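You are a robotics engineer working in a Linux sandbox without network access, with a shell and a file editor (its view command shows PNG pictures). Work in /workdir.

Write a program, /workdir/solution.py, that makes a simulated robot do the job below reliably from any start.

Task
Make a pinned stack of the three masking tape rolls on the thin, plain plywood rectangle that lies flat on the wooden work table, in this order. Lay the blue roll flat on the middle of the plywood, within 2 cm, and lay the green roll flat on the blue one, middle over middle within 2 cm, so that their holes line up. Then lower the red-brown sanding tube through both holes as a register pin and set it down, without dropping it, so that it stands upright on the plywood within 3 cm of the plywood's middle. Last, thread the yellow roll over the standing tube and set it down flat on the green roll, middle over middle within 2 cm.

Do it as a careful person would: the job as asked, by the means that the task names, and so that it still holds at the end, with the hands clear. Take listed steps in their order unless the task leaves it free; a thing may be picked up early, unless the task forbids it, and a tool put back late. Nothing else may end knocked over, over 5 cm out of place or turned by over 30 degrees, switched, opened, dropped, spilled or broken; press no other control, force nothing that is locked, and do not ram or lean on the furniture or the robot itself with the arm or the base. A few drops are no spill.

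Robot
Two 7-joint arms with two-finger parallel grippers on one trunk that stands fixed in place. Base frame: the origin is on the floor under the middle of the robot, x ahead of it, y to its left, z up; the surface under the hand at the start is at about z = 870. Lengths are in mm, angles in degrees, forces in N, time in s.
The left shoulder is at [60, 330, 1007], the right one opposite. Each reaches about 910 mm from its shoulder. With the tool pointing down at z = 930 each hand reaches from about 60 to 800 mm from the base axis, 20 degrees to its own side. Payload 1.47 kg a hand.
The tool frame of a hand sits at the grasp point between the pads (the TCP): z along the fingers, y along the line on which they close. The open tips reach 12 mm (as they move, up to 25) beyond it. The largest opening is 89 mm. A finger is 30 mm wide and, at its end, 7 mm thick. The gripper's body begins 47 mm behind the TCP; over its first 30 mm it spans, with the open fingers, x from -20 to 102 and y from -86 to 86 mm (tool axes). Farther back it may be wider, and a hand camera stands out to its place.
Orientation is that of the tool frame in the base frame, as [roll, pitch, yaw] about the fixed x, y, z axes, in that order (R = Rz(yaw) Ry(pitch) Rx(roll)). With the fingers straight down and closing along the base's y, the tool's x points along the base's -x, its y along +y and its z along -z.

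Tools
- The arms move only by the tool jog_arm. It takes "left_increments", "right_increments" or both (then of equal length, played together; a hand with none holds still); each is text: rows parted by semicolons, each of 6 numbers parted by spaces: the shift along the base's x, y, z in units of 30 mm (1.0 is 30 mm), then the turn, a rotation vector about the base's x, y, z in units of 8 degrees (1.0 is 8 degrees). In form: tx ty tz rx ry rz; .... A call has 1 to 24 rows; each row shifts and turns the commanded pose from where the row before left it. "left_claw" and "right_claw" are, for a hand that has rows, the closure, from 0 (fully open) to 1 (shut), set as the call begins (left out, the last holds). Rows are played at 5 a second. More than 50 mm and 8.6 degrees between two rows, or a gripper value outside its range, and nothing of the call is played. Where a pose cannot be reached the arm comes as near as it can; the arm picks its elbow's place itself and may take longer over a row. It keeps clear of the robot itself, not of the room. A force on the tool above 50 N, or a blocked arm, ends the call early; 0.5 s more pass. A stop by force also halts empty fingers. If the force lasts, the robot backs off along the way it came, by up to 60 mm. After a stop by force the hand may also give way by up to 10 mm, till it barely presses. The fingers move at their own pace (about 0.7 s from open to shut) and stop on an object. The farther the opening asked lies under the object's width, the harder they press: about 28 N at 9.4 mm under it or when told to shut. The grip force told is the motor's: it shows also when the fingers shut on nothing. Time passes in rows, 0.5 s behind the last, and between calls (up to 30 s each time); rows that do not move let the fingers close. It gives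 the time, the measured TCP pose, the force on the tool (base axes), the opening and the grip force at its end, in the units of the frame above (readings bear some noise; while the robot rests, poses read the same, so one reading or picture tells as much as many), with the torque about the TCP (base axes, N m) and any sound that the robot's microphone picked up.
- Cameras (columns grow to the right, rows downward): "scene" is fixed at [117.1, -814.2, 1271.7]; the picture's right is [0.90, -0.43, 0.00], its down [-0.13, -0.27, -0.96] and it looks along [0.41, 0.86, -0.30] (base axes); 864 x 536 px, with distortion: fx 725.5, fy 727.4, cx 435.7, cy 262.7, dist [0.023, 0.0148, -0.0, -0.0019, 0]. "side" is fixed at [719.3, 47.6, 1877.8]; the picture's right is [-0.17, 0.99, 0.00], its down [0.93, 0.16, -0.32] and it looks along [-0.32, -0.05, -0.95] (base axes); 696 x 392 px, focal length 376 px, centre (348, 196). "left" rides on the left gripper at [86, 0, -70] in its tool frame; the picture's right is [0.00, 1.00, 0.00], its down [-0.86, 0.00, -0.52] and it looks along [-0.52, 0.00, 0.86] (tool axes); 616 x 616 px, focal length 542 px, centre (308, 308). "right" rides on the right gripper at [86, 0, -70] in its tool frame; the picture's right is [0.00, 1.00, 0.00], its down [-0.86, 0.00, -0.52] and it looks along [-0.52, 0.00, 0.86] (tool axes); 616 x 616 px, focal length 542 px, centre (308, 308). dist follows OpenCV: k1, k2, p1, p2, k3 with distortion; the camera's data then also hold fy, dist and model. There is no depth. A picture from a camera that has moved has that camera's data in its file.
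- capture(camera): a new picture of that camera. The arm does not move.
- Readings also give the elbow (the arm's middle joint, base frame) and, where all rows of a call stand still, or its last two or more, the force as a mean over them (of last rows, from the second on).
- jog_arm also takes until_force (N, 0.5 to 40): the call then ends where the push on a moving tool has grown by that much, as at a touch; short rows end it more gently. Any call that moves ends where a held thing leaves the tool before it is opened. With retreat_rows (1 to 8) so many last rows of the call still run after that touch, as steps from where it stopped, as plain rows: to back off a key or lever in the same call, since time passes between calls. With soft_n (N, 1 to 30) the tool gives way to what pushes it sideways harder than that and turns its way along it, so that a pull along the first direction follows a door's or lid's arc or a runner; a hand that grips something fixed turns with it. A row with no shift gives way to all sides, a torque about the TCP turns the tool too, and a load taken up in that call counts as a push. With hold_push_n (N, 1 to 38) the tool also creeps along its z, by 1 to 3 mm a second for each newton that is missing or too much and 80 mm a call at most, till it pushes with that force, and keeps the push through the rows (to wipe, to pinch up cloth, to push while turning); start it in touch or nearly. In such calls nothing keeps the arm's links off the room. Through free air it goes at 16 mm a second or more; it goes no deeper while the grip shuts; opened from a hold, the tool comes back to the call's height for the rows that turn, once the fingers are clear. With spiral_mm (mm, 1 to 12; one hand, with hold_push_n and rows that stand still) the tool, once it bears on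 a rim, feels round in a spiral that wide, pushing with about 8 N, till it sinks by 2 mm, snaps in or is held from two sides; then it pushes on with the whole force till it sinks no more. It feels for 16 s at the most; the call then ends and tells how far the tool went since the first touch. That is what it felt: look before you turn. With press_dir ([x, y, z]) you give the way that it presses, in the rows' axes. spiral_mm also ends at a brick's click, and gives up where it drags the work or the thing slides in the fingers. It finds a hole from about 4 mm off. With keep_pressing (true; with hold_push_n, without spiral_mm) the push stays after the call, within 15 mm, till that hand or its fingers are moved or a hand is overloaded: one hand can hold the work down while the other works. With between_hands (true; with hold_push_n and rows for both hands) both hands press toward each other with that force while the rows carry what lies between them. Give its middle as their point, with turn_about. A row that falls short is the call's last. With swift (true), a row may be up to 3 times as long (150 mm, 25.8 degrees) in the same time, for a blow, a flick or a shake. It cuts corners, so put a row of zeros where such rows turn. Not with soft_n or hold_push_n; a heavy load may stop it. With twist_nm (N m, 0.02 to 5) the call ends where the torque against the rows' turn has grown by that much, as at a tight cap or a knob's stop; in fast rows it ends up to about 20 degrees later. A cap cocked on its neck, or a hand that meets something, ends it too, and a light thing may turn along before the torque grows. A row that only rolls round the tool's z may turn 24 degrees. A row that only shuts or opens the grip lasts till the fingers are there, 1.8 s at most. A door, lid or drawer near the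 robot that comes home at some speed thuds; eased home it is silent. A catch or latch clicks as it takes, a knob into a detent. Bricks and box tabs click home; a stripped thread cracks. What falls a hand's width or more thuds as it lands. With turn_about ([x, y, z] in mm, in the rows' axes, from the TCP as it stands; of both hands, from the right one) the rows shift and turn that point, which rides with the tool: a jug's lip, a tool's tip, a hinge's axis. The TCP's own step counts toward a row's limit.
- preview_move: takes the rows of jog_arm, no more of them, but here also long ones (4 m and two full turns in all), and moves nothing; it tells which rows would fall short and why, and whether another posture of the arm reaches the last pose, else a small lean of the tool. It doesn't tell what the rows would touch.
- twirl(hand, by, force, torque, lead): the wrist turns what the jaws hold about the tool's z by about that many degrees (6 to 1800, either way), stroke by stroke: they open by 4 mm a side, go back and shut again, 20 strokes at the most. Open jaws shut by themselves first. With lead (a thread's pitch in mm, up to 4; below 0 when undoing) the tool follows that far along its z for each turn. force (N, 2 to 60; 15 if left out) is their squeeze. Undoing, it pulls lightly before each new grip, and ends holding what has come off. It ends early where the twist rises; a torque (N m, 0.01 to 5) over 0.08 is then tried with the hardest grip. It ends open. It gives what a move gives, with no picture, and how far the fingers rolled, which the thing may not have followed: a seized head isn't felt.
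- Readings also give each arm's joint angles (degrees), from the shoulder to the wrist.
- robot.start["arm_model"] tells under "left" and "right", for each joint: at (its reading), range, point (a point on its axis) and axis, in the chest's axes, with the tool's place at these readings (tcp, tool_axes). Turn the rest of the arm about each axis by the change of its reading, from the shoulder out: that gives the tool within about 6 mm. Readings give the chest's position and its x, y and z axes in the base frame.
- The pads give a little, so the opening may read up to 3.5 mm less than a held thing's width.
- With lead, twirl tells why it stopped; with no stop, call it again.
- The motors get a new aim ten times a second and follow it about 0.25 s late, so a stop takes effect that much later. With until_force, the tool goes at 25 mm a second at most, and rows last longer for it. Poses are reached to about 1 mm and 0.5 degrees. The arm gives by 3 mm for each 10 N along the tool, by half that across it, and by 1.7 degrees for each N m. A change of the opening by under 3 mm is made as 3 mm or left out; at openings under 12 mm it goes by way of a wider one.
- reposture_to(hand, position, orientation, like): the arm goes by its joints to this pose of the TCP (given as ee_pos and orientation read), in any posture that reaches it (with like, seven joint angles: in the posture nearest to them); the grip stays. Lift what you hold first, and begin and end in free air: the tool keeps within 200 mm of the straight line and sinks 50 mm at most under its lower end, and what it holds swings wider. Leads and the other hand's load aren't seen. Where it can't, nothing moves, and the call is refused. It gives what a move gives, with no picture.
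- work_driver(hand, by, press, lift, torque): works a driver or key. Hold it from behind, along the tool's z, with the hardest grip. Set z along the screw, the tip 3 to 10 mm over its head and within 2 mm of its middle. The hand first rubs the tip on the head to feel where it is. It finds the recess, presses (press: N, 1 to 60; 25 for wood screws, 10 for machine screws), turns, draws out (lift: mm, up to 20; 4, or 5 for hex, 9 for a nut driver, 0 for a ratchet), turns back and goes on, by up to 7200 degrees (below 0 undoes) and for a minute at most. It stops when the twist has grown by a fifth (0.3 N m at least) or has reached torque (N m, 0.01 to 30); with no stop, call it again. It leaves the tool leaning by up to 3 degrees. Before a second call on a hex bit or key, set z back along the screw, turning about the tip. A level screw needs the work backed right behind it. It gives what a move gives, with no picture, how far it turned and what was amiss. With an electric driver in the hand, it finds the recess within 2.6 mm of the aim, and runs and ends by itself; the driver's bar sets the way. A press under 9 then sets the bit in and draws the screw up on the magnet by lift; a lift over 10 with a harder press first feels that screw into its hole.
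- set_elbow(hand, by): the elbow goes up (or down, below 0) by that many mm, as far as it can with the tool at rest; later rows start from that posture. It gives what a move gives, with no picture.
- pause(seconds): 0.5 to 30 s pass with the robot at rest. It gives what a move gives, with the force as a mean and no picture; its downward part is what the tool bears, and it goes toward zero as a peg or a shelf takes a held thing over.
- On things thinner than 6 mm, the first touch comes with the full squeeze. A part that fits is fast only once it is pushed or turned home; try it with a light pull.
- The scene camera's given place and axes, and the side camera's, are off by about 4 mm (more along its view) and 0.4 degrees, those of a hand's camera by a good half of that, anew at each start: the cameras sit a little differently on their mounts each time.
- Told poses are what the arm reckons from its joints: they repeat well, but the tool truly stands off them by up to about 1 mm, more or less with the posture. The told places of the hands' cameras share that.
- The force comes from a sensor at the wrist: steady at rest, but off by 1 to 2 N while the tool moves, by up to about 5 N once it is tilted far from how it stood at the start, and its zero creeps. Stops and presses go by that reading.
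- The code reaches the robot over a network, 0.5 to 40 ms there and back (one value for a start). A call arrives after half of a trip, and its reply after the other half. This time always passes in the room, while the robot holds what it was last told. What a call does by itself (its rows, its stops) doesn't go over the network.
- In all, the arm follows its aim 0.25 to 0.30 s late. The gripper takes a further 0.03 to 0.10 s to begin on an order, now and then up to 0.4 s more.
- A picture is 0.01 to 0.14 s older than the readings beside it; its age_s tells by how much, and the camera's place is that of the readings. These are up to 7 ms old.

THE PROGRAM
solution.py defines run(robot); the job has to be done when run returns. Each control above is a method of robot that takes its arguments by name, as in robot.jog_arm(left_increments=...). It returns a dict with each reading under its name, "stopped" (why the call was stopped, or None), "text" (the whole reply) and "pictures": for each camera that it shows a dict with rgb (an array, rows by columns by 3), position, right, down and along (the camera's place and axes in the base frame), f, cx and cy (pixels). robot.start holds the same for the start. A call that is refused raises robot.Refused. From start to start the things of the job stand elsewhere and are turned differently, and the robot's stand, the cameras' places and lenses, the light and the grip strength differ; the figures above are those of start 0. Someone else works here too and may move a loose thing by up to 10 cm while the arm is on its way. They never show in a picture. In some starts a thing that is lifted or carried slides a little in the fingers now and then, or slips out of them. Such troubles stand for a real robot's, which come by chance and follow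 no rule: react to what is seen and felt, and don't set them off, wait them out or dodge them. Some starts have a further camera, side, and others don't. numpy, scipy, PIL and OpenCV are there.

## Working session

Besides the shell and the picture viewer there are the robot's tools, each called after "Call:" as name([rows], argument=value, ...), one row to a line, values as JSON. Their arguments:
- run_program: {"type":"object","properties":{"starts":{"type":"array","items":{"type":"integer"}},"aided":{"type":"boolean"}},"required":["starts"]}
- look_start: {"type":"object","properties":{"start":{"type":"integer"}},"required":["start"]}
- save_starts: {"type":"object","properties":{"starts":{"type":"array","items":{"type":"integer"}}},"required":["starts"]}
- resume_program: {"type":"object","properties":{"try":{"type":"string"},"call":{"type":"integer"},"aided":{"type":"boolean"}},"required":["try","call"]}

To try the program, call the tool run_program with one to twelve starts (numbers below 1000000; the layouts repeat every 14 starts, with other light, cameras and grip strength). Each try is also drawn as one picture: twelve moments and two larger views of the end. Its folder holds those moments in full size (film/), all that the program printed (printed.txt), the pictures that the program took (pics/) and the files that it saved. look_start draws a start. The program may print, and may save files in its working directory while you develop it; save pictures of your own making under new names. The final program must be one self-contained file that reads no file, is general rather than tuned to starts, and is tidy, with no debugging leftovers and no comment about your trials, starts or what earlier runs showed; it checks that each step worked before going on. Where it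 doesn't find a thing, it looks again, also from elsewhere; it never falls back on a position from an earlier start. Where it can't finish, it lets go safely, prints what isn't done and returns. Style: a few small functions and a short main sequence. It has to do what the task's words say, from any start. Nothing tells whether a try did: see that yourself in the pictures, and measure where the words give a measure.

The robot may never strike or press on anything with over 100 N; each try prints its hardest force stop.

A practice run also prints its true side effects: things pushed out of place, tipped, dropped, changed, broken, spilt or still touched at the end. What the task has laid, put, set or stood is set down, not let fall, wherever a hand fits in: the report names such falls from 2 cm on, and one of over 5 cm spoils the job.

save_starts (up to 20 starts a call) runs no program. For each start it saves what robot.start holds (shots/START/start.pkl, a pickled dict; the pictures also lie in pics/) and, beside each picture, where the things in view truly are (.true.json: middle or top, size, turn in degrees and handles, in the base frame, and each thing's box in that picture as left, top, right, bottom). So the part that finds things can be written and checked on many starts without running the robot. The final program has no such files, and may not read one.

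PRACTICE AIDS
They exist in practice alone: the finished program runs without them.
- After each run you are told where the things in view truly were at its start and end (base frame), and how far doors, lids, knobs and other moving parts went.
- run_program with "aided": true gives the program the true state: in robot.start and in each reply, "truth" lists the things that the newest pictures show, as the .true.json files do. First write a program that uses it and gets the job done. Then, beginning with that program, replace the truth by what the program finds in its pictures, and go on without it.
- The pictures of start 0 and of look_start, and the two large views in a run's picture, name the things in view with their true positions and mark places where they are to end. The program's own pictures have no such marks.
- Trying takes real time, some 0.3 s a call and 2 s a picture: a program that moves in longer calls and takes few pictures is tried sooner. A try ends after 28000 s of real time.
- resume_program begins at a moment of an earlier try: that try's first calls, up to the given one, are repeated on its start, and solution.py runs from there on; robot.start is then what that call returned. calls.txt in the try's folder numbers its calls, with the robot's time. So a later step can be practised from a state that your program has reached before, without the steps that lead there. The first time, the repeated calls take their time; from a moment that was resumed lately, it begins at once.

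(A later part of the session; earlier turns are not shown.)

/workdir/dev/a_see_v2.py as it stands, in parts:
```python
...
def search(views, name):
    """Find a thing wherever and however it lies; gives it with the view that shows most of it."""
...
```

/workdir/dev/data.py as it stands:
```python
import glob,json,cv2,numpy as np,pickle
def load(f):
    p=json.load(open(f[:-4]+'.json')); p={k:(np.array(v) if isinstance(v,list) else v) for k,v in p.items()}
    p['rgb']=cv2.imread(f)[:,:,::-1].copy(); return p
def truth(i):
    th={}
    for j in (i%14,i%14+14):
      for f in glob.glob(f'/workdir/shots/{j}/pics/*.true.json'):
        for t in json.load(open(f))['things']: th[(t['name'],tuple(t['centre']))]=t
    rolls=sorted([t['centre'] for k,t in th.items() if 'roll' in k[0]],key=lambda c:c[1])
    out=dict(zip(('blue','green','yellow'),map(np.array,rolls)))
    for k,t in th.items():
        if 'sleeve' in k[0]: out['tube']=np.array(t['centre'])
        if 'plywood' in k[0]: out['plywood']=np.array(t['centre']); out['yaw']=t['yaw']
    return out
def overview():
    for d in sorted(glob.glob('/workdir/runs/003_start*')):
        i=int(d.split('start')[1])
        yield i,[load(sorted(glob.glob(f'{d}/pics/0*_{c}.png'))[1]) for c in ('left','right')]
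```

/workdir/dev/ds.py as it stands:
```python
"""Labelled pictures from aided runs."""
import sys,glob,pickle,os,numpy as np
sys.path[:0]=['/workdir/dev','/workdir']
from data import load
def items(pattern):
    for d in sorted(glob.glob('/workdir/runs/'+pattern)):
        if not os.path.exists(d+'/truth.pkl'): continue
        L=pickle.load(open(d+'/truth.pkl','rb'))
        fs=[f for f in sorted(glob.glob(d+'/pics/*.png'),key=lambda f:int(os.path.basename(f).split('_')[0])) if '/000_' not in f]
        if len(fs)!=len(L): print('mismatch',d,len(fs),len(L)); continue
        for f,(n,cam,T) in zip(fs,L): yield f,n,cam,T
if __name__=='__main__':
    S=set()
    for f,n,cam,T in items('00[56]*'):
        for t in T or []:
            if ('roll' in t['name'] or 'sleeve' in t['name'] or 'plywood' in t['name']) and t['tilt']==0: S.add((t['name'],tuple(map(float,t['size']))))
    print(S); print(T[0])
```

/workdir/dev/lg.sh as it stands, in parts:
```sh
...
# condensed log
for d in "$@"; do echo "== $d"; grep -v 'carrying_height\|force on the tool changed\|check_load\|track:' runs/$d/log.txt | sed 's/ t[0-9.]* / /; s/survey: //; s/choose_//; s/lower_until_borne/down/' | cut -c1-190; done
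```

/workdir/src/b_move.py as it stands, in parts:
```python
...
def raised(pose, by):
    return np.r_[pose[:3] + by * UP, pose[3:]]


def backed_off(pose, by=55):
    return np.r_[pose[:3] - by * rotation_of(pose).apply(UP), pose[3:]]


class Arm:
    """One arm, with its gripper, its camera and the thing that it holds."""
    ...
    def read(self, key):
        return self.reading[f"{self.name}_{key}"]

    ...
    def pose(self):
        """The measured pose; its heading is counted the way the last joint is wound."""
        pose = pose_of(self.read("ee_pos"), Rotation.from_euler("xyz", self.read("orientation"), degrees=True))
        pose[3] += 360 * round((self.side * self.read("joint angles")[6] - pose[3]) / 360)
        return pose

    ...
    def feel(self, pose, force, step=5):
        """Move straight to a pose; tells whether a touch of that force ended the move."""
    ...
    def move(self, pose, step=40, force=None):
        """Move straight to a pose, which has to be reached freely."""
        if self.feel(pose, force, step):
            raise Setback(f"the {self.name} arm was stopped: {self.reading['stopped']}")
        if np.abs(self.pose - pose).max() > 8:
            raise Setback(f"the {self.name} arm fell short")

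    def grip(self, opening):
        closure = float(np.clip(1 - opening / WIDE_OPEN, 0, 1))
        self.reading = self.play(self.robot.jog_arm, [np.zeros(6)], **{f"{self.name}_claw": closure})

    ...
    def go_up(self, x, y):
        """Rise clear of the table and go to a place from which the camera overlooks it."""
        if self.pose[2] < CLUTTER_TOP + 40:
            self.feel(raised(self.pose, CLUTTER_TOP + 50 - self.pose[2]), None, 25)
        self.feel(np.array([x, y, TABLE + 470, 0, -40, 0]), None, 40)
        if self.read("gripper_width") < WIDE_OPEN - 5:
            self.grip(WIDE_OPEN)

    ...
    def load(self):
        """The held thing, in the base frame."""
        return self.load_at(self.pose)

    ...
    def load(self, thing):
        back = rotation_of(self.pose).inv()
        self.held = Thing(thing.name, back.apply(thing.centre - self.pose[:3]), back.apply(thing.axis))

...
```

Call:
run_program(starts=[1001,2003,3005,4007,5010,6012,7014,8016,9018,10020])

```text
start 1001: the program ran to its end; ended at 276 s after 190 calls; force stops 0; side effects: none; picture: runs/011_start1001/film.png
truly, at the start (base frame, mm): masking tape roll middle [697.0, -56.0, 882.0], turned 37.0 degrees; plywood template middle [309.0, 47.0, 873.0], turned 110.0 degrees; masking tape roll middle [524.0, 84.0, 882.0], turned -94.0 degrees; sanding sleeve middle [480.0, 272.0, 925.0], turned -145.0 degrees; masking tape roll middle [694.0, 153.0, 882.0], turned 134.0 degrees; routing jig middle [345.0, -430.0, 895.0], turned 88.0 degrees; wide parts organizer second latch middle [313.0, 423.0, 963.0], turned to 0.0 degrees (shut 0.0, open 55.0); hold-down block middle [590.0, -250.0, 900.0], turned -100.0 degrees; hold-down block middle [675.0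, -440.0, 900.0], turned 100.0 degrees; spring clamp middle [680.0, -309.0, 879.0], turned 170.0 degrees; parts tub middle [700.0, -205.0, 895.0], turned 93.0 degrees; upper parts organizer second latch middle [345.0, 595.0, 1078.0], turned to 0.0 degrees (shut 0.0, open 55.0); work table middle upper drawer middle [388.0, 240.0, 713.0], slid to 0.0 (shut 0.0, open 320.0); work table left upper drawer middle [388.0, -219.0, 713.0], slid to 0.0 (shut 0.0, open 320.0)
truly, at the end (base frame, mm): masking tape roll middle [312.0, 48.0, 888.0], turned 67.0 degrees; plywood template middle [309.0, 47.0, 873.0], turned 111.0 degrees; masking tape roll middle [313.0, 48.0, 912.0], turned -76.0 degrees; sanding sleeve middle [318.0, 48.0, 931.0], turned -176.0 degrees; masking tape roll middle [308.0, 40.0, 936.0], turned 125.0 degrees; upper parts organizer second latch middle [345.0, 595.0, 1078.0], turned to 0.0 degrees (shut 0.0, open 55.0); wide parts organizer second latch middle [313.0, 423.0, 963.0], turned to 0.0 degrees (shut 0.0, open 55.0)
truly, parts that move: wide parts organizer second latch turns from 0 (shut) to 55 (open) degrees: 0 at the start, 0 to 0 on the way, 0 at the end; upper parts organizer second latch turns from 0 (shut) to 55 (open) degrees: 0 at the start, 0 to 0 on the way, 0 at the end; work table middle upper drawer slides from 0 (shut) to 320 (open) mm: 0 at the start, 0 to 0 on the way, 0 at the end; work table left upper drawer slides from 0 (shut) to 320 (open) mm: 0 at the start, 0 to 0 on the way, 0 at the end; work table middle lower drawer slides from 0 (shut) to 320 (open) mm: 0 at the start, 0 to 0 on the way, 0 at the end; work table left lower drawer slides from 0 (shut) to 320 (open) mm: 0 at the start, 0 to 0 on the way, 0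 at the end; wide parts organizer lid turns from 0 (shut) to 110 (open) degrees: -0 at the start, -0 to -0 on the way, -0 at the end; upper parts organizer lid turns from 0 (shut) to 110 (open) degrees: -0 at the start, -0 to -0 on the way, -0 at the end
Setback: the green roll is no longer where it was.
The stack is complete.

start 2003: the program ran to its end; ended at 222 s after 158 calls; force stops 0; side effects: none; picture: runs/011_start2003/film.png
truly, at the start (base frame, mm): masking tape roll middle [659.0, -171.0, 882.0], turned -155.0 degrees; plywood template middle [358.0, -93.0, 873.0], turned -108.0 degrees; masking tape roll middle [674.0, -14.0, 882.0], turned 175.0 degrees; sanding sleeve middle [392.0, 167.0, 925.0], turned 165.0 degrees; masking tape roll middle [539.0, 136.0, 882.0], turned 178.0 degrees; routing jig middle [395.0, -530.0, 895.0], turned 88.0 degrees; wide parts organizer second latch middle [363.0, 323.0, 963.0], turned to 0.0 degrees (shut 0.0, open 55.0); upper parts organizer second latch middle [395.0, 495.0, 1078.0], turned to 0.0 degrees (shut 0.0, open 55.0)
truly, at the end (base frame, mm): masking tape roll middle [362.0, -93.0, 888.0], turned -153.0 degrees; plywood template middle [358.0, -93.0, 873.0], turned -108.0 degrees; masking tape roll middle [364.0, -91.0, 912.0], turned 173.0 degrees; sanding sleeve middle [371.0, -93.0, 931.0], turned 145.0 degrees; masking tape roll middle [360.0, -92.0, 936.0], turned 134.0 degrees; upper parts organizer second latch middle [395.0, 495.0, 1078.0], turned to 0.0 degrees (shut 0.0, open 55.0); wide parts organizer second latch middle [363.0, 323.0, 963.0], turned to 0.0 degrees (shut 0.0, open 55.0); upper parts organizer first latch middle [374.0, 642.0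, 1078.0], turned to 0.0 degrees (shut 0.0, open 55.0); upper parts organizer lid middle [575.0, 595.0, 1091.0], turned to -0.0 degrees (shut 0.0, open 110.0)
truly, parts that move: wide parts organizer second latch turns from 0 (shut) to 55 (open) degrees: 0 at the start, 0 to 0 on the way, 0 at the end; upper parts organizer second latch turns from 0 (shut) to 55 (open) degrees: 0 at the start, 0 to 0 on the way, 0 at the end; upper parts organizer first latch turns from 0 (shut) to 55 (open) degrees: 0 at the start, 0 to 0 on the way, 0 at the end; upper parts organizer lid turns from 0 (shut) to 110 (open) degrees: -0 at the start, -0 to -0 on the way, -0 at the end; work table left upper drawer slides from 0 (shut) to 320 (open) mm: 0 at the start, 0 to 0 on the way, 0 at the end; work table middle upper drawer slides from 0 (shut) to 320 (open) mm: 0 at the start, 0 to 0 on the way, 0 at the end; work table middle lower drawer slides from 0 (shut) to 320 (open) mm: 0 at the start, 0 to 0 on the way, 0 at the end; work table left lower drawer slides from 0 (shut) to 320 (open) mm: 0 at the start, 0 to 0 on the way, 0 at the end
The stack is complete.

start 3005: the program ran to its end; ended at 233 s after 158 calls; force stops 0; side effects: none; picture: runs/011_start3005/film.png
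truly, at the start (base frame, mm): masking tape roll middle [751.0, -173.0, 882.0], turned 139.0 degrees; plywood template middle [374.0, -137.0, 873.0], turned -90.0 degrees; masking tape roll middle [706.0, -2.0, 882.0], turned -74.0 degrees; sanding sleeve middle [440.0, 117.0, 925.0], turned 109.0 degrees; masking tape roll middle [555.0, 77.0, 882.0], turned 9.0 degrees; wide parts organizer second latch middle [363.0, 273.0, 963.0], turned to 0.0 degrees (shut 0.0, open 55.0); upper parts organizer second latch middle [395.0, 445.0, 1078.0], turned to 0.0 degrees (shut 0.0, open 55.0); wide parts organizer lid middle [535.0, 450.0, 976.0], turned to -0.0 degrees (shut 0.0, open 110.0); hold-down block middle [640.0, -400.0, 900.0], turned -100.0 degrees
truly, at the end (base frame, mm): masking tape roll middle [379.0, -137.0, 888.0], turned 134.0 degrees; plywood template middle [374.0, -137.0, 873.0], turned -90.0 degrees; masking tape roll middle [380.0, -137.0, 912.0], turned -103.0 degrees; sanding sleeve middle [388.0, -139.0, 931.0], turned 89.0 degrees; masking tape roll middle [380.0, -130.0, 936.0], turned -24.0 degrees; upper parts organizer second latch middle [395.0, 445.0, 1078.0], turned to 0.0 degrees (shut 0.0, open 55.0); wide parts organizer second latch middle [363.0, 273.0, 963.0], turned to 0.0 degrees (shut 0.0, open 55.0); upper parts organizer first latch middle [374.0, 592.0, 1078.0], turned to 0.0 degrees (shut 0.0, open 55.0); upper parts organizer lid middle [575.0, 545.0, 1091.0], turned to -0.0 degrees (shut 0.0, open 110.0); wide parts organizer lid middle [535.0, 450.0, 976.0], turned to -0.0 degrees (shut 0.0, open 110.0)
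truly, parts that move: wide parts organizer second latch turns from 0 (shut) to 55 (open) degrees: 0 at the start, 0 to 0 on the way, 0 at the end; upper parts organizer second latch turns from 0 (shut) to 55 (open) degrees: 0 at the start, 0 to 0 on the way, 0 at the end; wide parts organizer lid turns from 0 (shut) to 110 (open) degrees: -0 at the start, -0 to -0 on the way, -0 at the end; upper parts organizer first latch turns from 0 (shut) to 55 (open) degrees: 0 at the start, 0 to 0 on the way, 0 at the end; upper parts organizer lid turns from 0 (shut) to 110 (open) degrees: -0 at the start, -0 to -0 on the way, -0 at the end; work table middle upper drawer slides from 0 (shut) to 320 (open) mm: 0 at the start, 0 to 0 on the way, 0 at the end; work table left upper drawer slides from 0 (shut) to 320 (open) mm: 0 at the start, 0 to 0 on the way, 0 at the end
The stack is complete.

start 4007: the program ran to its end; ended at 292 s after 190 calls; force stops 0; side effects: none; picture: runs/011_start4007/film.png
truly, at the start (base frame, mm): masking tape roll middle [781.0, -129.0, 882.0], turned 60.0 degrees; plywood template middle [389.0, -58.0, 873.0], turned 79.0 degrees; masking tape roll middle [574.0, 47.0, 882.0], turned 86.0 degrees; sanding sleeve middle [288.0, 372.0, 925.0], turned 96.0 degrees; masking tape roll middle [779.0, 141.0, 882.0], turned 129.0 degrees; wide parts organizer second latch middle [363.0, 373.0, 963.0], turned to 0.0 degrees (shut 0.0, open 55.0); routing jig middle [395.0, -480.0, 895.0], turned 88.0 degrees; upper parts organizer second latch middle [395.0, 545.0, 1078.0], turned to 0.0 degrees (shut 0.0, open 55.0); hold-down block middle [725.0, -490.0, 900.0], turned 100.0 degrees; work table middle upper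 drawer middle [438.0, 190.0, 713.0], slid to 0.0 (shut 0.0, open 320.0); wide parts organizer lid middle [535.0, 550.0, 976.0], turned to -0.0 degrees (shut 0.0, open 110.0)
truly, at the end (base frame, mm): masking tape roll middle [391.0, -55.0, 888.0], turned 68.0 degrees; plywood template middle [389.0, -58.0, 873.0], turned 79.0 degrees; masking tape roll middle [392.0, -55.0, 912.0], turned 67.0 degrees; sanding sleeve middle [398.0, -55.0, 931.0], turned 71.0 degrees; masking tape roll middle [386.0, -56.0, 936.0], turned 91.0 degrees; upper parts organizer second latch middle [395.0, 545.0, 1078.0], turned to 0.0 degrees (shut 0.0, open 55.0); wide parts organizer second latch middle [363.0, 373.0, 963.0], turned to 0.0 degrees (shut 0.0, open 55.0)
truly, parts that move: wide parts organizer second latch turns from 0 (shut) to 55 (open) degrees: 0 at the start, 0 to 0 on the way, 0 at the end; upper parts organizer second latch turns from 0 (shut) to 55 (open) degrees: 0 at the start, 0 to 0 on the way, 0 at the end; work table middle upper drawer slides from 0 (shut) to 320 (open) mm: 0 at the start, 0 to 0 on the way, 0 at the end; wide parts organizer lid turns from 0 (shut) to 110 (open) degrees: -0 at the start, -0 to -0 on the way, -0 at the end; work table left upper drawer slides from 0 (shut) to 320 (open) mm: 0 at the start, 0 to 0 on the way, 0 at the end; upper parts organizer first latch turns from 0 (shut) to 55 (open) degrees: 0 at the start, 0 to 0 on the way, 0 at the end; wide parts organizer first latch turns from 0 (shut) to 55 (open) degrees: 0 at the start, 0 to 0 on the way, 0 at the end; upper parts organizer lid turns from 0 (shut) to 110 (open) degrees: -0 at the start, -0 to -0 on the way, -0 at the end
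Setback: the blue roll is no longer where it was.
The stack is complete.

start 5010: the program ran to its end; ended at 225 s after 158 calls; force stops 0; side effects: none; picture: runs/011_start5010/film.png
truly, at the start (base frame, mm): masking tape roll middle [560.0, -138.0, 882.0], turned 149.0 degrees; plywood template middle [347.0, -80.0, 873.0], turned -84.0 degrees; masking tape roll middle [771.0, 32.0, 882.0], turned 170.0 degrees; sanding sleeve middle [379.0, 178.0, 925.0], turned -70.0 degrees; masking tape roll middle [703.0, 175.0, 882.0], turned -95.0 degrees; wide parts organizer second latch middle [363.0, 373.0, 963.0], turned to 0.0 degrees (shut 0.0, open 55.0); upper parts organizer second latch middle [395.0, 545.0, 1078.0], turned to 0.0 degrees (shut 0.0, open 55.0); wide parts organizer lid middle [535.0, 550.0, 976.0], turned to -0.0 degrees (shut 0.0, open 110.0); work table middle upper drawer middle [438.0, 190.0, 713.0], slid to 0.0 (shut 0.0, open 320.0); wide parts organizer middle [536.0, 542.0, 918.0], turned -83.0 degrees; hold-down block middle [640.0, -300.0, 900.0], turned -100.0 degrees
truly, at the end (base frame, mm): masking tape roll middle [351.0, -83.0, 888.0], turned 137.0 degrees; plywood template middle [347.0, -80.0, 873.0], turned -84.0 degrees; masking tape roll middle [352.0, -82.0, 912.0], turned 141.0 degrees; sanding sleeve middle [360.0, -83.0, 931.0], turned -89.0 degrees; masking tape roll middle [349.0, -82.0, 936.0], turned -153.0 degrees; upper parts organizer second latch middle [395.0, 545.0, 1078.0], turned to 0.0 degrees (shut 0.0, open 55.0); wide parts organizer second latch middle [363.0, 373.0, 963.0], turned to 0.0 degrees (shut 0.0, open 55.0)
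truly, parts that move: wide parts organizer second latch turns from 0 (shut) to 55 (open) degrees: 0 at the start, 0 to 0 on the way, 0 at the end; upper parts organizer second latch turns from 0 (shut) to 55 (open) degrees: 0 at the start, 0 to 0 on the way, 0 at the end; wide parts organizer lid turns from 0 (shut) to 110 (open) degrees: -0 at the start, -0 to -0 on the way, -0 at the end; work table middle upper drawer slides from 0 (shut) to 320 (open) mm: 0 at the start, 0 to 0 on the way, 0 at the end; work table left upper drawer slides from 0 (shut) to 320 (open) mm: 0 at the start, 0 to 0 on the way, 0 at the end; work table left lower drawer slides from 0 (shut) to 320 (open) mm: 0 at the start, 0 to 0 on the way, 0 at the end; work table middle lower drawer slides from 0 (shut) to 320 (open) mm: 0 at the start, 0 to 0 on the way, 0 at the end
The stack is complete.

start 6012: the program ran to its end; ended at 235 s after 158 calls; force stops 0; side effects: none; picture: runs/011_start6012/film.png
truly, at the start (base frame, mm): masking tape roll middle [645.0, -127.0, 882.0], turned 4.0 degrees; plywood template middle [381.0, -136.0, 873.0], turned 16.0 degrees; masking tape roll middle [661.0, 10.0, 882.0], turned -96.0 degrees; sanding sleeve middle [551.0, 61.0, 925.0], turned 100.0 degrees; masking tape roll middle [668.0, 164.0, 882.0], turned 56.0 degrees; wide parts organizer second latch middle [363.0, 373.0, 963.0], turned to 0.0 degrees (shut 0.0, open 55.0); upper parts organizer second latch middle [395.0, 545.0, 1078.0], turned to 0.0 degrees (shut 0.0, open 55.0); hold-down block middle [640.0, -300.0, 900.0], turned -100.0 degrees; routing jig middle [395.0, -480.0, 895.0], turned 88.0 degrees
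truly, at the end (base frame, mm): masking tape roll middle [384.0, -132.0, 888.0], turned -17.0 degrees; plywood template middle [381.0, -136.0, 873.0], turned 16.0 degrees; masking tape roll middle [383.0, -132.0, 912.0], turned -115.0 degrees; sanding sleeve middle [389.0, -131.0, 931.0], turned 80.0 degrees; masking tape roll middle [377.0, -133.0, 936.0], turned 3.0 degrees; upper parts organizer second latch middle [395.0, 545.0, 1078.0], turned to 0.0 degrees (shut 0.0, open 55.0); wide parts organizer second latch middle [363.0, 373.0, 963.0], turned to 0.0 degrees (shut 0.0, open 55.0)
truly, parts that move: wide parts organizer second latch turns from 0 (shut) to 55 (open) degrees: 0 at the start, 0 to 0 on the way, 0 at the end; upper parts organizer second latch turns from 0 (shut) to 55 (open) degrees: 0 at the start, 0 to 0 on the way, 0 at the end; work table left upper drawer slides from 0 (shut) to 320 (open) mm: 0 at the start, 0 to 0 on the way, 0 at the end; work table middle upper drawer slides from 0 (shut) to 320 (open) mm: 0 at the start, 0 to 0 on the way, 0 at the end; wide parts organizer lid turns from 0 (shut) to 110 (open) degrees: -0 at the start, -0 to -0 on the way, -0 at the end
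The stack is complete.

start 7014: the program ran to its end; ended at 225 s after 158 calls; force stops 0; side effects: none; picture: runs/011_start7014/film.png
truly, at the start (base frame, mm): masking tape roll middle [751.0, -30.0, 882.0], turned -88.0 degrees; plywood template middle [455.0, -151.0, 873.0], turned 8.0 degrees; masking tape roll middle [576.0, 36.0, 882.0], turned 81.0 degrees; sanding sleeve middle [298.0, 190.0, 925.0], turned 87.0 degrees; masking tape roll middle [590.0, 170.0, 882.0], turned 90.0 degrees; wide parts organizer second latch middle [363.0, 373.0, 963.0], turned to 0.0 degrees (shut 0.0, open 55.0); hold-down block middle [640.0, -300.0, 900.0], turned -100.0 degrees; upper parts organizer second latch middle [395.0, 545.0, 1078.0], turned to 0.0 degrees (shut 0.0, open 55.0); routing jig middle [395.0, -480.0, 895.0], turned 88.0 degrees
truly, at the end (base frame, mm): masking tape roll middle [456.0, -146.0, 888.0], turned -95.0 degrees; plywood template middle [455.0, -151.0, 873.0], turned 8.0 degrees; masking tape roll middle [457.0, -146.0, 912.0], turned 64.0 degrees; sanding sleeve middle [463.0, -145.0, 931.0], turned 57.0 degrees; masking tape roll middle [451.0, -147.0, 936.0], turned 39.0 degrees; upper parts organizer second latch middle [395.0, 545.0, 1078.0], turned to 0.0 degrees (shut 0.0, open 55.0); wide parts organizer second latch middle [363.0, 373.0, 963.0], turned to 0.0 degrees (shut 0.0, open 55.0)
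truly, parts that move: wide parts organizer second latch turns from 0 (shut) to 55 (open) degrees: 0 at the start, 0 to 0 on the way, 0 at the end; upper parts organizer second latch turns from 0 (shut) to 55 (open) degrees: 0 at the start, 0 to 0 on the way, 0 at the end; work table left upper drawer slides from 0 (shut) to 320 (open) mm: 0 at the start, 0 to 0 on the way, 0 at the end; work table middle upper drawer slides from 0 (shut) to 320 (open) mm: 0 at the start, 0 to 0 on the way, 0 at the end; work table left lower drawer slides from 0 (shut) to 320 (open) mm: 0 at the start, 0 to 0 on the way, 0 at the end; work table middle lower drawer slides from 0 (shut) to 320 (open) mm: 0 at the start, 0 to 0 on the way, 0 at the end; wide parts organizer lid turns from 0 (shut) to 110 (open) degrees: -0 at the start, -0 to -0 on the way, -0 at the end
The stack is complete.

start 8016: the program ran to its end; ended at 236 s after 158 calls; force stops 0; side effects: none; picture: runs/011_start8016/film.png
truly, at the start (base frame, mm): masking tape roll middle [655.0, -153.0, 882.0], turned -118.0 degrees; plywood template middle [449.0, 60.0, 873.0], turned -84.0 degrees; masking tape roll middle [620.0, 14.0, 882.0], turned -179.0 degrees; sanding sleeve middle [554.0, 228.0, 925.0], turned -89.0 degrees; masking tape roll middle [688.0, 175.0, 882.0], turned 121.0 degrees; wide parts organizer second latch middle [413.0, 373.0, 963.0], turned to 0.0 degrees (shut 0.0, open 55.0); routing jig middle [445.0, -480.0, 895.0], turned 88.0 degrees; upper parts organizer second latch middle [445.0, 545.0, 1078.0], turned to 0.0 degrees (shut 0.0, open 55.0); work table middle upper drawer middle [488.0, 190.0, 713.0], slid to 0.0 (shut 0.0, open 320.0);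 hold-down block middle [775.0, -490.0, 900.0], turned 100.0 degrees
truly, at the end (base frame, mm): masking tape roll middle [461.0, 54.0, 888.0], turned -96.0 degrees; plywood template middle [449.0, 60.0, 873.0], turned -84.0 degrees; masking tape roll middle [452.0, 57.0, 912.0], turned 157.0 degrees; sanding sleeve middle [459.0, 56.0, 931.0], turned -115.0 degrees; masking tape roll middle [449.0, 53.0, 936.0], turned 77.0 degrees; upper parts organizer second latch middle [445.0, 545.0, 1078.0], turned to 0.0 degrees (shut 0.0, open 55.0); wide parts organizer second latch middle [413.0, 373.0, 963.0], turned to 0.0 degrees (shut 0.0, open 55.0)
truly, parts that move: wide parts organizer second latch turns from 0 (shut) to 55 (open) degrees: 0 at the start, 0 to 0 on the way, 0 at the end; upper parts organizer second latch turns from 0 (shut) to 55 (open) degrees: 0 at the start, 0 to 0 on the way, 0 at the end; work table middle upper drawer slides from 0 (shut) to 320 (open) mm: 0 at the start, 0 to 0 on the way, 0 at the end; work table left upper drawer slides from 0 (shut) to 320 (open) mm: 0 at the start, 0 to 0 on the way, 0 at the end; work table left lower drawer slides from 0 (shut) to 320 (open) mm: 0 at the start, 0 to 0 on the way, 0 at the end; work table middle lower drawer slides from 0 (shut) to 320 (open) mm: 0 at the start, 0 to 0 on the way, 0 at the end; wide parts organizer lid turns from 0 (shut) to 110 (open) degrees: -0 at the start, -0 to -0 on the way, -0 at the end; upper parts organizer lid turns from 0 (shut) to 110 (open) degrees: -0 at the start, -0 to -0 on the way, -0 at the end
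The stack is complete.

start 9018: the program ran to its end; ended at 230 s after 158 calls; force stops 0; side effects: none; picture: runs/011_start9018/film.png
truly, at the start (base frame, mm): masking tape roll middle [618.0, -168.0, 882.0], turned -75.0 degrees; plywood template middle [364.0, -76.0, 873.0], turned -91.0 degrees; masking tape roll middle [702.0, -15.0, 882.0], turned 93.0 degrees; sanding sleeve middle [602.0, 49.0, 925.0], turned -128.0 degrees; masking tape roll middle [670.0, 158.0, 882.0], turned 13.0 degrees; routing jig middle [395.0, -480.0, 895.0], turned 88.0 degrees; wide parts organizer second latch middle [363.0, 373.0, 963.0], turned to 0.0 degrees (shut 0.0, open 55.0)
truly, at the end (base frame, mm): masking tape roll middle [367.0, -76.0, 888.0], turned -88.0 degrees; plywood template middle [364.0, -76.0, 873.0], turned -91.0 degrees; masking tape roll middle [367.0, -75.0, 912.0], turned 123.0 degrees; sanding sleeve middle [374.0, -74.0, 931.0], turned -148.0 degrees; masking tape roll middle [363.0, -74.0, 936.0], turned -31.0 degrees; wide parts organizer second latch middle [363.0, 373.0, 963.0], turned to 0.0 degrees (shut 0.0, open 55.0)
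truly, parts that move: wide parts organizer second latch turns from 0 (shut) to 55 (open) degrees: 0 at the start, 0 to 0 on the way, 0 at the end; work table left upper drawer slides from 0 (shut) to 320 (open) mm: 0 at the start, 0 to 0 on the way, 0 at the end; work table middle upper drawer slides from 0 (shut) to 320 (open) mm: 0 at the start, 0 to 0 on the way, 0 at the end; wide parts organizer lid turns from 0 (shut) to 110 (open) degrees: -0 at the start, -0 to -0 on the way, -0 at the end
The stack is complete.

start 10020: the program ran to its end; ended at 232 s after 158 calls; force stops 0; side effects: none; picture: runs/011_start10020/film.png
truly, at the start (base frame, mm): masking tape roll middle [803.0, -73.0, 882.0], turned 68.0 degrees; plywood template middle [428.0, -38.0, 873.0], turned 110.0 degrees; masking tape roll middle [622.0, -2.0, 882.0], turned -94.0 degrees; sanding sleeve middle [375.0, 162.0, 925.0], turned -50.0 degrees; masking tape roll middle [667.0, 166.0, 882.0], turned 38.0 degrees; wide parts organizer second latch middle [413.0, 373.0, 963.0], turned to 0.0 degrees (shut 0.0, open 55.0); upper parts organizer second latch middle [445.0, 545.0, 1078.0], turned to 0.0 degrees (shut 0.0, open 55.0); wide parts organizer lid middle [585.0, 550.0, 976.0], turned to -0.0 degrees (shut 0.0, open 110.0); work table middle upper drawer middle [488.0, 190.0, 713.0], slid to 0.0 (shut 0.0, open 320.0); wide parts organizer middle [586.0, 542.0, 918.0], turned -83.0 degrees; routing jig middle [445.0, -480.0, 895.0], turned 88.0 degrees
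truly, at the end (base frame, mm): masking tape roll middle [430.0, -40.0, 888.0], turned 79.0 degrees; plywood template middle [428.0, -38.0, 873.0], turned 110.0 degrees; masking tape roll middle [430.0, -38.0, 912.0], turned -91.0 degrees; sanding sleeve middle [435.0, -39.0, 931.0], turned -70.0 degrees; masking tape roll middle [426.0, -37.0, 936.0], turned -7.0 degrees; upper parts organizer second latch middle [445.0, 545.0, 1078.0], turned to 0.0 degrees (shut 0.0, open 55.0); wide parts organizer second latch middle [413.0, 373.0, 963.0], turned to 0.0 degrees (shut 0.0, open 55.0)
truly, parts that move: wide parts organizer second latch turns from 0 (shut) to 55 (open) degrees: 0 at the start, 0 to 0 on the way, 0 at the end; upper parts organizer second latch turns from 0 (shut) to 55 (open) degrees: 0 at the start, 0 to 0 on the way, 0 at the end; wide parts organizer lid turns from 0 (shut) to 110 (open) degrees: -0 at the start, -0 to -0 on the way, -0 at the end; work table middle upper drawer slides from 0 (shut) to 320 (open) mm: 0 at the start, 0 to 0 on the way, 0 at the end; work table middle lower drawer slides from 0 (shut) to 320 (open) mm: 0 at the start, 0 to 0 on the way, 0 at the end; work table left upper drawer slides from 0 (shut) to 320 (open) mm: 0 at the start, 0 to 0 on the way, 0 at the end
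The stack is complete.
```

```bash
cd /workdir; grep -v 'carrying_h' runs/011_start8016/log.txt | sed 's/ t[0-9.]* / /' | cut -c1-190 | head -26; ls runs/011_start8016/pics | grep png | head -24 | tr '\n' ' '
```

```text
#10 survey: sheet [456.   56.2 876. ] 0.83 views 2 yellow[696 170 882]0; tube[561 225 925]0; green[618 17 882]0; blue[654 -150 882]0
#11 choose_grip: blue right (30, 20, 1, 1)
#15 track: blue[653 -151 882] lean0.0
#18 track: blue[654 -152 882] lean0.0
#23 check_load: blue[653 -151 906] lean0.1 held[-0.8 43.9 22.6] w15.9 g28.0
#24 choose_heading: 50
#28 check_load: blue[457 56 932] lean0.1 held[-0.4 43.8 22.8] w15.9 g28.1
#32 check_load: blue[456 56 901] lean0.2 held[-0.7 43.5 22.7] w15.9 g27.7
   #33 stopped: stopped in row 13 (right hand): the force on the tool changed by as much as F [0.0, -0.2, -0.3] w 15.9 []
#33 lower_until_borne: bottom-seat -0.2 J[52 6 -3 127 2 27 -3]
#45 survey: sheet [456.   56.7 876. ] 0.67 views 2 yellow[696 170 882]0; tube[561 224 925]0; green[618 17 882]0; blue[463 52 888]0
#46 choose_grip: green left (-30, 20, -1, 1)
#50 track: green[623 10 882] lean0.0
#53 track: green[623 10 882] lean0.0
#58 check_load: green[622 10 907] lean0.0 held[-0.7 -42.7 23.0] w15.9 g27.7
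#59 choose_heading: -40
#63 check_load: green[462 51 932] lean0.2 held[-1.1 -42.7 22.8] w15.9 g28.1
#63 track: blue[460 52 888] lean0.0
#67 check_load: green[460 52 926] lean0.3 held[-1.2 -43.1 22.8] w15.9 g27.9
   #68 stopped: stopped in row 13 (left hand): the force on the tool changed by as much as  F [0.2, -0.2, 1.1] w 15.9 []
#68 lower_until_borne: bottom-seat -0.5 J[31 -8 9 139 3 29 -2]
#80 survey: sheet [456.   54.8 876. ] 0.83 views 2 yellow[696 171 882]0; tube[561 224 925]0; green[457 53 912]0; blue[463 52 888]0
#81 choose_grip: tube right (75, 30, 0, 1)
#85 track: tube[551 229 925] lean0.0
#88 track: tube[552 229 925] lean0.0
#93 check_load: tube[550 230 950] lean0.0 held[-13.9 -1.6 41.8] w37.4 g21.9
000_left.png 000_right.png 000_scene.png 000_side.png 008_left.png 011_right.png 020_right.png 024_right.png 030_right.png 036_right.png 040_right.png 051_left.png 054_right.png 063_left.png 067_left.png 073_left.png 079_left.png 083_left.png 094_left.png 097_right.png 105_right.png 109_right.png 115_right.png 120_right.png 
```

Call:
run_program(starts=[8016], aided=true)

```text
start 8016: the program ran to its end; ended at 283 s after 190 calls; force stops 0; side effects: none; picture: runs/012_start8016/film.png
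truly, at the start (base frame, mm): masking tape roll middle [655.0, -153.0, 882.0], turned -118.0 degrees; plywood template middle [449.0, 60.0, 873.0], turned -84.0 degrees; masking tape roll middle [620.0, 14.0, 882.0], turned -179.0 degrees; sanding sleeve middle [554.0, 228.0, 925.0], turned -89.0 degrees; masking tape roll middle [688.0, 175.0, 882.0], turned 121.0 degrees; wide parts organizer second latch middle [413.0, 373.0, 963.0], turned to 0.0 degrees (shut 0.0, open 55.0); routing jig middle [445.0, -480.0, 895.0], turned 88.0 degrees; upper parts organizer second latch middle [445.0, 545.0, 1078.0], turned to 0.0 degrees (shut 0.0, open 55.0); work table middle upper drawer middle [488.0, 190.0, 713.0], slid to 0.0 (shut 0.0, open 320.0); hold-down block middle [775.0, -490.0, 900.0], turned 100.0 degrees
truly, at the end (base frame, mm): masking tape roll middle [456.0, 54.0, 888.0], turned -99.0 degrees; plywood template middle [449.0, 60.0, 873.0], turned -84.0 degrees; masking tape roll middle [462.0, 59.0, 912.0], turned 161.0 degrees; sanding sleeve middle [469.0, 58.0, 931.0], turned -114.0 degrees; masking tape roll middle [460.0, 56.0, 936.0], turned 78.0 degrees; upper parts organizer second latch middle [445.0, 545.0, 1078.0], turned to 0.0 degrees (shut 0.0, open 55.0); wide parts organizer second latch middle [413.0, 373.0, 963.0], turned to 0.0 degrees (shut 0.0, open 55.0)
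truly, parts that move: wide parts organizer second latch turns from 0 (shut) to 55 (open) degrees: 0 at the start, 0 to 0 on the way, 0 at the end; upper parts organizer second latch turns from 0 (shut) to 55 (open) degrees: 0 at the start, 0 to 0 on the way, 0 at the end; work table middle upper drawer slides from 0 (shut) to 320 (open) mm: 0 at the start, 0 to 0 on the way, 0 at the end; work table left upper drawer slides from 0 (shut) to 320 (open) mm: 0 at the start, 0 to 0 on the way, 0 at the end; work table left lower drawer slides from 0 (shut) to 320 (open) mm: 0 at the start, 0 to 0 on the way, 0 at the end; work table middle lower drawer slides from 0 (shut) to 320 (open) mm: 0 at the start, 0 to 0 on the way, 0 at the end; wide parts organizer lid turns from 0 (shut) to 110 (open) degrees: -0 at the start, -0 to -0 on the way, -0 at the end; upper parts organizer lid turns from 0 (shut) to 110 (open) degrees: -0 at the start, -0 to -0 on the way, -0 at the end
Setback: the blue roll is no longer where it was.
The stack is complete.
```

```bash
cd /workdir; python3 - <<'E'
import sys
sys.path[:0]=['/workdir/dev']
from ds import items
for f,n,cam,T in items('012_start8016'):
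    if n>=28: print(n,f[-13:],[(t['name'][:4],[int(x) for x in t['centre']],t['tilt']) for t in T or [] if ('roll' in t['name'] or 'sleeve' in t['name']) and t['centre'][0]<500])
E
sed -n '66,72p' runs/012_start8016/calls.txt; grep -A3 "^#67" runs/012_start8016/log.txt | cut -c1-200
```

```text
28 036_right.png []
32 /041_left.png []
34 043_right.png []
38 /048_left.png []
40 050_right.png []
47 059_right.png []
50 063_right.png []
55 069_right.png []
60 075_right.png [('mask', [457, 57, 933], 1)]
64 079_right.png [('mask', [457, 57, 902], 1)]
73 /090_left.png [('mask', [457, 56, 888], 0)]
75 093_right.png [('mask', [457, 56, 888], 0)]
82 /101_left.png [('mask', [457, 56, 888], 0)]
85 /105_left.png [('mask', [457, 56, 888], 0)]
90 /111_left.png [('mask', [457, 56, 888], 0)]
95 /116_left.png [('mask', [457, 56, 888], 0), ('mask', [461, 56, 933], 1)]
99 /121_left.png [('mask', [457, 56, 888], 0), ('mask', [459, 56, 926], 1)]
108 /131_left.png [('mask', [456, 54, 888], 0), ('mask', [462, 59, 912], 0)]
110 133_right.png [('mask', [456, 54, 888], 0), ('mask', [462, 59, 912], 0)]
117 141_right.png [('mask', [456, 54, 888], 0), ('mask', [462, 59, 912], 0)]
120 145_right.png [('mask', [456, 54, 888], 0), ('mask', [462, 59, 912], 0)]
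125 150_right.png [('mask', [456, 54, 888], 0), ('mask', [462, 59, 912], 0)]
130 156_right.png [('mask', [456, 54, 888], 0), ('mask', [462, 59, 912], 0), ('sand', [477, 54, 1060], 1)]
134 160_right.png [('mask', [456, 54, 888], 0), ('mask', [462, 59, 912], 0), ('sand', [468, 59, 994], 0)]
138 165_right.png [('mask', [456, 54, 888], 0), ('mask', [462, 59, 912], 0), ('sand', [469, 58, 946], 1)]
147 /175_left.png [('mask', [456, 54, 888], 0), ('mask', [462, 59, 912], 0), ('sand', [469, 58, 931], 0)]
149 177_right.png [('mask', [456, 54, 888], 0), ('mask', [462, 59, 912], 0), ('sand', [469, 58, 931], 0)]
156 /185_left.png [('mask', [456, 54, 888], 0), ('mask', [462, 59, 912], 0), ('sand', [469, 58, 931], 0)]
159 /189_left.png [('mask', [456, 54, 888], 0), ('mask', [462, 59, 912], 0), ('sand', [469, 58, 931], 0)]
164 /194_left.png [('mask', [456, 54, 888], 0), ('mask', [462, 59, 912], 0), ('sand', [469, 58, 931], 0)]
169 /200_left.png [('mask', [456, 54, 888], 0), ('mask', [462, 59, 912], 0), ('sand', [469, 58, 931], 0), ('mask', [461, 57, 1017], 1)]
173 /204_left.png [('mask', [456, 54, 888], 0), ('mask', [462, 59, 912], 0), ('sand', [469, 58, 931], 0), ('mask', [459, 56, 1012], 1)]
177 /208_left.png [('mask', [456, 54, 888], 0), ('mask', [462, 59, 912], 0), ('sand', [469, 58, 931], 0), ('mask', [459, 56, 950], 0)]
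186 /218_left.png [('mask', [456, 54, 888], 0), ('mask', [462, 59, 912], 0), ('sand', [469, 58, 931], 0), ('mask', [460, 56, 936], 0)]
188 220_right.png [('mask', [456, 54, 888], 0), ('mask', [462, 59, 912], 0), ('sand', [469, 58, 931], 0), ('mask', [460, 56, 936], 0)]
66 104.4 s jog_arm
67 106.4 s jog_arm
68 107.9 s jog_arm
69 110.5 s jog_arm
70 111.9 s jog_arm
71 113.6 s jog_arm
72 114.7 s pause
```

```bash
cd /workdir; cat > dev/shift.py <<'E'
"""True shift of things between the last look before setting down and the survey after."""
import sys,re,pickle,glob,numpy as np
out=[]
for a in sys.argv[1:]:
  for d in sorted(glob.glob('/workdir/runs/'+a)):
    L=pickle.load(open(d+'/truth.pkl','rb')); lines=open(d+'/log.txt').read().split('\n'); last=None
    for i,l in enumerate(lines):
        m=re.search(r'#(\d+) .*check_load: (\w+)\[(.*?)\].*held\[(.*?)\] w([\d.]+)',l)
        if m: last=m
        m=re.search(r'choose_grip: \w+ (.*)',l)
        if m: grip=m[1]
        m=re.search(r'#(\d+) .*lower_until_borne: bottom-seat (\S+)',l)
        if m and last and int(m[1])-int(last[1])==1:
            A=[T for n,c,T in L if n==int(last[1])][0]; B=[t for n,c,T in L if int(m[1])<n<int(m[1])+13 for t in T or []]
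            if not A or not B: continue
            c=np.array(last[3].split(),float); res=[]
            for t in sorted(A,key=lambda t:t['centre'][2]):
                if ('roll' in t['name'] or 'sleeve' in t['name']) and np.hypot(*(t['centre']-c)[:2])<30:
                    held=np.linalg.norm(t['centre']-c)<11 and ('sleeve' in t['name'])==(last[2]=='tube')
                    z=t['centre'][2]-14*held
                    u=[u for u in B if u['name']==t['name'] and abs(u['centre'][2]-z)<6 and np.hypot(*(u['centre']-c)[:2])<40]
                    if u: res.append((np.array(u[0]['centre'])-t['centre'])[:2])
            if res: out.append((max(np.hypot(*r) for r in res),d[14:],last[2],grip,last[4],last[5],m[2],[r.astype(int).tolist() for r in res]))
for name in ('blue','green','tube','yellow'):
    v=[o[0] for o in out if o[2]==name]; print(name,len(v),np.percentile(v,[50,90,100]).round(1))
for o in sorted(out,reverse=True)[:10]: print(*o[1:])
E
python3 dev/shift.py '00[5678]*' '012*'
```

```text
blue 32 [1.  1.  1.4]
green 36 [1.  1.2 4.2]
tube 35 [1.  1.4 1.4]
yellow 34 [1.  1.4 1.4]
012_start8016 green left (-30, 20, -1, 1) -1.0 -43.3 23.7 15.9 -0.5 [[-1, -2], [3, 3]]
008_start23 green right (30, 20, 1, 1) -3.1 45.2 20.6 19.1 -0.2 [[0, 0], [1, 1]]
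007_start808 tube right (60, 20, 0, 1) -9.9 -2.6 44.8 36.7 -1.0 [[0, 0], [0, 0], [-1, 1]]
007_start606 tube left (-15, 20, 0, 1) -7.4 2.2 45.6 35.2 0.2 [[0, 0], [0, 0], [1, 1]]
007_start606 blue right (15, 20, 1, 1) -5.5 43.4 21.2 13.2 -0.3 [[1, 1]]
007_start303 yellow left (-15, 38, -1, 1) -9.4 -41.3 21.3 14.4 0.7 [[0, 0], [1, 0], [0, 0], [1, 1]]
007_start303 tube right (45, 20, 0, 1) -10.6 -3.6 43.9 36.9 -0.0 [[0, 0], [0, 0], [1, -1]]
007_start202 blue right (15, 20, 1, 1) 0.1 40.9 23.6 18.0 -0.3 [[1, 1]]
007_start1111 yellow left (-15, 38, -1, 1) -7.8 -44.0 22.4 13.3 0.7 [[0, 1], [1, 1], [0, 0], [0, 0]]
007_start1111 tube right (45, 20, 0, 1) -8.0 -1.0 45.0 37.2 -0.7 [[0, 0], [0, 0], [1, -1]]
```

```bash
cd /workdir; cat src/a_see.py src/b_move.py > solution.py; cat >> solution.py <<'E'


def run(robot):
    arm = Arm(robot, "left")
    def show(tag):
        r = robot.capture(camera="scene"); p = robot.pause(seconds=0.5)
        print(tag, arm.pose.round(1), 'w', p['left_gripper_width'], 'F', p['left_wrist_force'], [([float(x) for x in t['centre']], t['tilt'], t['yaw']) for t in r['truth'] if 'roll' in t['name'] and t['centre'][0] < 500])
    show('start')
    arm.feel(raised(arm.pose, -24), force=4, step=1.6); show('down')
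    arm.grip(arm.read("gripper_width") + 9); show('open')
    goal = backed_off(arm.pose)
    arm.move(backed_off(arm.pose, 10), step=8); show('back10')
    arm.move(goal, step=8); show('back')
E
```

```text
(no output)
```

Call:
resume_program(try="012_start8016", call=99, aided=true)

```text
start 8016: the program ran to its end; ended at 161 s after 14 calls; force stops 0; side effects: none; picture: runs/013_start8016/film.png
truly, at the start (base frame, mm): masking tape roll middle [655.0, -153.0, 882.0], turned -118.0 degrees; plywood template middle [449.0, 60.0, 873.0], turned -84.0 degrees; masking tape roll middle [620.0, 14.0, 882.0], turned -179.0 degrees; sanding sleeve middle [554.0, 228.0, 925.0], turned -89.0 degrees; masking tape roll middle [688.0, 175.0, 882.0], turned 121.0 degrees; wide parts organizer second latch middle [413.0, 373.0, 963.0], turned to 0.0 degrees (shut 0.0, open 55.0); routing jig middle [445.0, -480.0, 895.0], turned 88.0 degrees; upper parts organizer second latch middle [445.0, 545.0, 1078.0], turned to 0.0 degrees (shut 0.0, open 55.0); work table middle upper drawer middle [488.0, 190.0, 713.0], slid to 0.0 (shut 0.0, open 320.0); hold-down block middle [775.0, -490.0, 900.0], turned 100.0 degrees
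truly, at the end (base frame, mm): masking tape roll middle [457.0, 56.0, 888.0], turned -102.0 degrees; plywood template middle [449.0, 60.0, 873.0], turned -84.0 degrees; masking tape roll middle [459.0, 56.0, 912.0], turned 171.0 degrees; sanding sleeve middle [554.0, 228.0, 925.0], turned -89.0 degrees; masking tape roll middle [688.0, 175.0, 882.0], turned 121.0 degrees; work table middle upper drawer middle [488.0, 190.0, 713.0], slid to 0.0 (shut 0.0, open 320.0); wide parts organizer second latch middle [413.0, 373.0, 963.0], turned to 0.0 degrees (shut 0.0, open 55.0); work table left upper drawer middle [488.0, -269.0, 713.0], slid to 0.0 (shut 0.0, open 320.0); hold-down block middle [690.0, -300.0, 900.0], turned -100.0 degrees
truly, parts that move: wide parts organizer second latch turns from 0 (shut) to 55 (open) degrees: 0 at the start, 0 to 0 on the way, 0 at the end; upper parts organizer second latch turns from 0 (shut) to 55 (open) degrees: 0 at the start, 0 to 0 on the way, 0 at the end; work table middle upper drawer slides from 0 (shut) to 320 (open) mm: 0 at the start, 0 to 0 on the way, 0 at the end; work table left upper drawer slides from 0 (shut) to 320 (open) mm: 0 at the start, 0 to 0 on the way, 0 at the end; work table left lower drawer slides from 0 (shut) to 320 (open) mm: 0 at the start, 0 to 0 on the way, 0 at the end; work table middle lower drawer slides from 0 (shut) to 320 (open) mm: 0 at the start, 0 to 0 on the way, 0 at the end
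start [ 4.278e+02  2.400e+01  9.481e+02 -3.990e+01 -1.980e+01  1.000e-01] w 15.9 F [0.1, -0.1, -0.9] [([457.0, 56.0, 888.0], 0, -102.0), ([459.0, 56.0, 926.0], 1, 171.0)]
down [ 4.277e+02  2.350e+01  9.344e+02 -3.990e+01 -1.980e+01  1.000e-01] w 15.9 F [-0.1, -0.2, 0.8] [([457.0, 56.0, 888.0], 0, -102.0), ([459.0, 56.0, 912.0], 0, 171.0)]
open [ 4.277e+02  2.470e+01  9.342e+02 -3.990e+01 -1.980e+01  1.000e-01] w 25.2 F [0.1, -0.2, 0.3] [([457.0, 56.0, 888.0], 0, -102.0), ([459.0, 56.0, 912.0], 0, 171.0)]
back10 [ 4.248e+02  2.640e+01  9.438e+02 -3.990e+01 -1.980e+01  1.000e-01] w 25.2 F [0.1, -0.2, -0.2] [([457.0, 56.0, 888.0], 0, -102.0), ([459.0, 56.0, 912.0], 0, 171.0)]
back [ 4.134e+02  3.690e+01  9.858e+02 -3.990e+01 -2.000e+01  1.000e-01] w 25.2 F [-0.1, -0.5, -0.3] [([457.0, 56.0, 888.0], 0, -102.0), ([459.0, 56.0, 912.0], 0, 171.0)]
```

```bash
cd /workdir; sed -n '99,104p' runs/012_start8016/calls.txt; sed -n '67,71p' runs/011_start8016/calls.txt;  grep "#100" runs/012_start8016/log.txt | cut -c1-200; cat src/a_see.py src/b_move.py > solution.py; cat >> solution.py <<'E'


def run(robot):
    np.set_printoptions(suppress=True)
    arm = Arm(robot, "left")
    def show(tag):
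        p = arm.reading; r = robot.capture(camera="scene")
        print(tag, p['clock'], arm.pose.round(1), 'w', p['left_gripper_width'], 'F', p['left_wrist_force'], [([float(x) for x in t['centre']], t['tilt'], t['yaw']) for t in r['truth'] if 'roll' in t['name'] and t['centre'][0] < 500])
    arm.feel(raised(arm.pose, -24), force=4, step=1.6); show('down')
    arm.grip(arm.read("gripper_width") + 9); show('open')
    arm.move(backed_off(arm.pose), step=8); show('back')
    arm.go_up(400, 120); show('up')
    robot.pause(seconds=20); show('later')
E
```

```text
99 148.6 s capture
100 151.4 s jog_arm
101 152.4 s jog_arm
102 154.4 s jog_arm
103 155.6 s jog_arm
104 157.8 s jog_arm
67 102.8 s capture
68 106.0 s jog_arm
69 107.0 s jog_arm
70 109.0 s jog_arm
71 110.2 s jog_arm
   #100 t151.4 stopped: stopped in row 11 (left hand): the force on the tool changed by as much as  F [0.0, 0.2, -0.5] w 15.9 []
#100 t151.4 lower_until_borne: bottom-seat -0.5 J[31 -8 9 138 2 30 -2]
```

Call:
resume_program(try="012_start8016", call=99, aided=true)

```text
start 8016: the program ran to its end; ended at 180 s after 12 calls; force stops 0; side effects: none; picture: runs/014_start8016/film.png
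truly, at the start (base frame, mm): masking tape roll middle [655.0, -153.0, 882.0], turned -118.0 degrees; plywood template middle [449.0, 60.0, 873.0], turned -84.0 degrees; masking tape roll middle [620.0, 14.0, 882.0], turned -179.0 degrees; sanding sleeve middle [554.0, 228.0, 925.0], turned -89.0 degrees; masking tape roll middle [688.0, 175.0, 882.0], turned 121.0 degrees; wide parts organizer second latch middle [413.0, 373.0, 963.0], turned to 0.0 degrees (shut 0.0, open 55.0); routing jig middle [445.0, -480.0, 895.0], turned 88.0 degrees; upper parts organizer second latch middle [445.0, 545.0, 1078.0], turned to 0.0 degrees (shut 0.0, open 55.0); work table middle upper drawer middle [488.0, 190.0, 713.0], slid to 0.0 (shut 0.0, open 320.0); hold-down block middle [775.0, -490.0, 900.0], turned 100.0 degrees
truly, at the end (base frame, mm): masking tape roll middle [457.0, 56.0, 888.0], turned -102.0 degrees; plywood template middle [449.0, 60.0, 873.0], turned -84.0 degrees; masking tape roll middle [459.0, 56.0, 912.0], turned 171.0 degrees; sanding sleeve middle [554.0, 228.0, 925.0], turned -89.0 degrees; masking tape roll middle [688.0, 175.0, 882.0], turned 121.0 degrees
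truly, parts that move: wide parts organizer second latch turns from 0 (shut) to 55 (open) degrees: 0 at the start, 0 to 0 on the way, 0 at the end; upper parts organizer second latch turns from 0 (shut) to 55 (open) degrees: 0 at the start, 0 to 0 on the way, 0 at the end; work table middle upper drawer slides from 0 (shut) to 320 (open) mm: 0 at the start, 0 to 0 on the way, 0 at the end; work table left upper drawer slides from 0 (shut) to 320 (open) mm: 0 at the start, 0 to 0 on the way, 0 at the end; work table middle lower drawer slides from 0 (shut) to 320 (open) mm: 0 at the start, 0 to 0 on the way, 0 at the end
down 151.6 [427.9  23.7 934.  -39.9 -19.8   0.1] w 15.9 F [0.5, -0.2, 0.4] [([457.0, 56.0, 888.0], 0, -102.0), ([459.0, 56.0, 912.0], 0, 171.0)]
open 152.7 [427.8  23.7 934.  -39.9 -19.8   0.1] w 25.2 F [0.2, 0.3, 0.1] [([457.0, 56.0, 888.0], 0, -102.0), ([459.0, 56.0, 912.0], 0, 171.0)]
back 154.7 [413.1  35.8 986.  -39.9 -20.    0.1] w 25.2 F [0.0, -0.2, -0.1] [([457.0, 56.0, 888.0], 0, -102.0), ([459.0, 56.0, 912.0], 0, 171.0)]
up 159.3 [ 399.9  120.  1340.5   -0.1  -40.1    0.1] w 88.8 F [-0.3, 0.0, -0.1] [([457.0, 56.0, 888.0], 0, -102.0), ([459.0, 56.0, 912.0], 0, 171.0)]
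later 159.3 [ 399.9  120.  1340.5   -0.1  -40.1    0.1] w 88.8 F [-0.3, 0.0, -0.1] [([457.0, 56.0, 888.0], 0, -102.0), ([459.0, 56.0, 912.0], 0, 171.0)]
```

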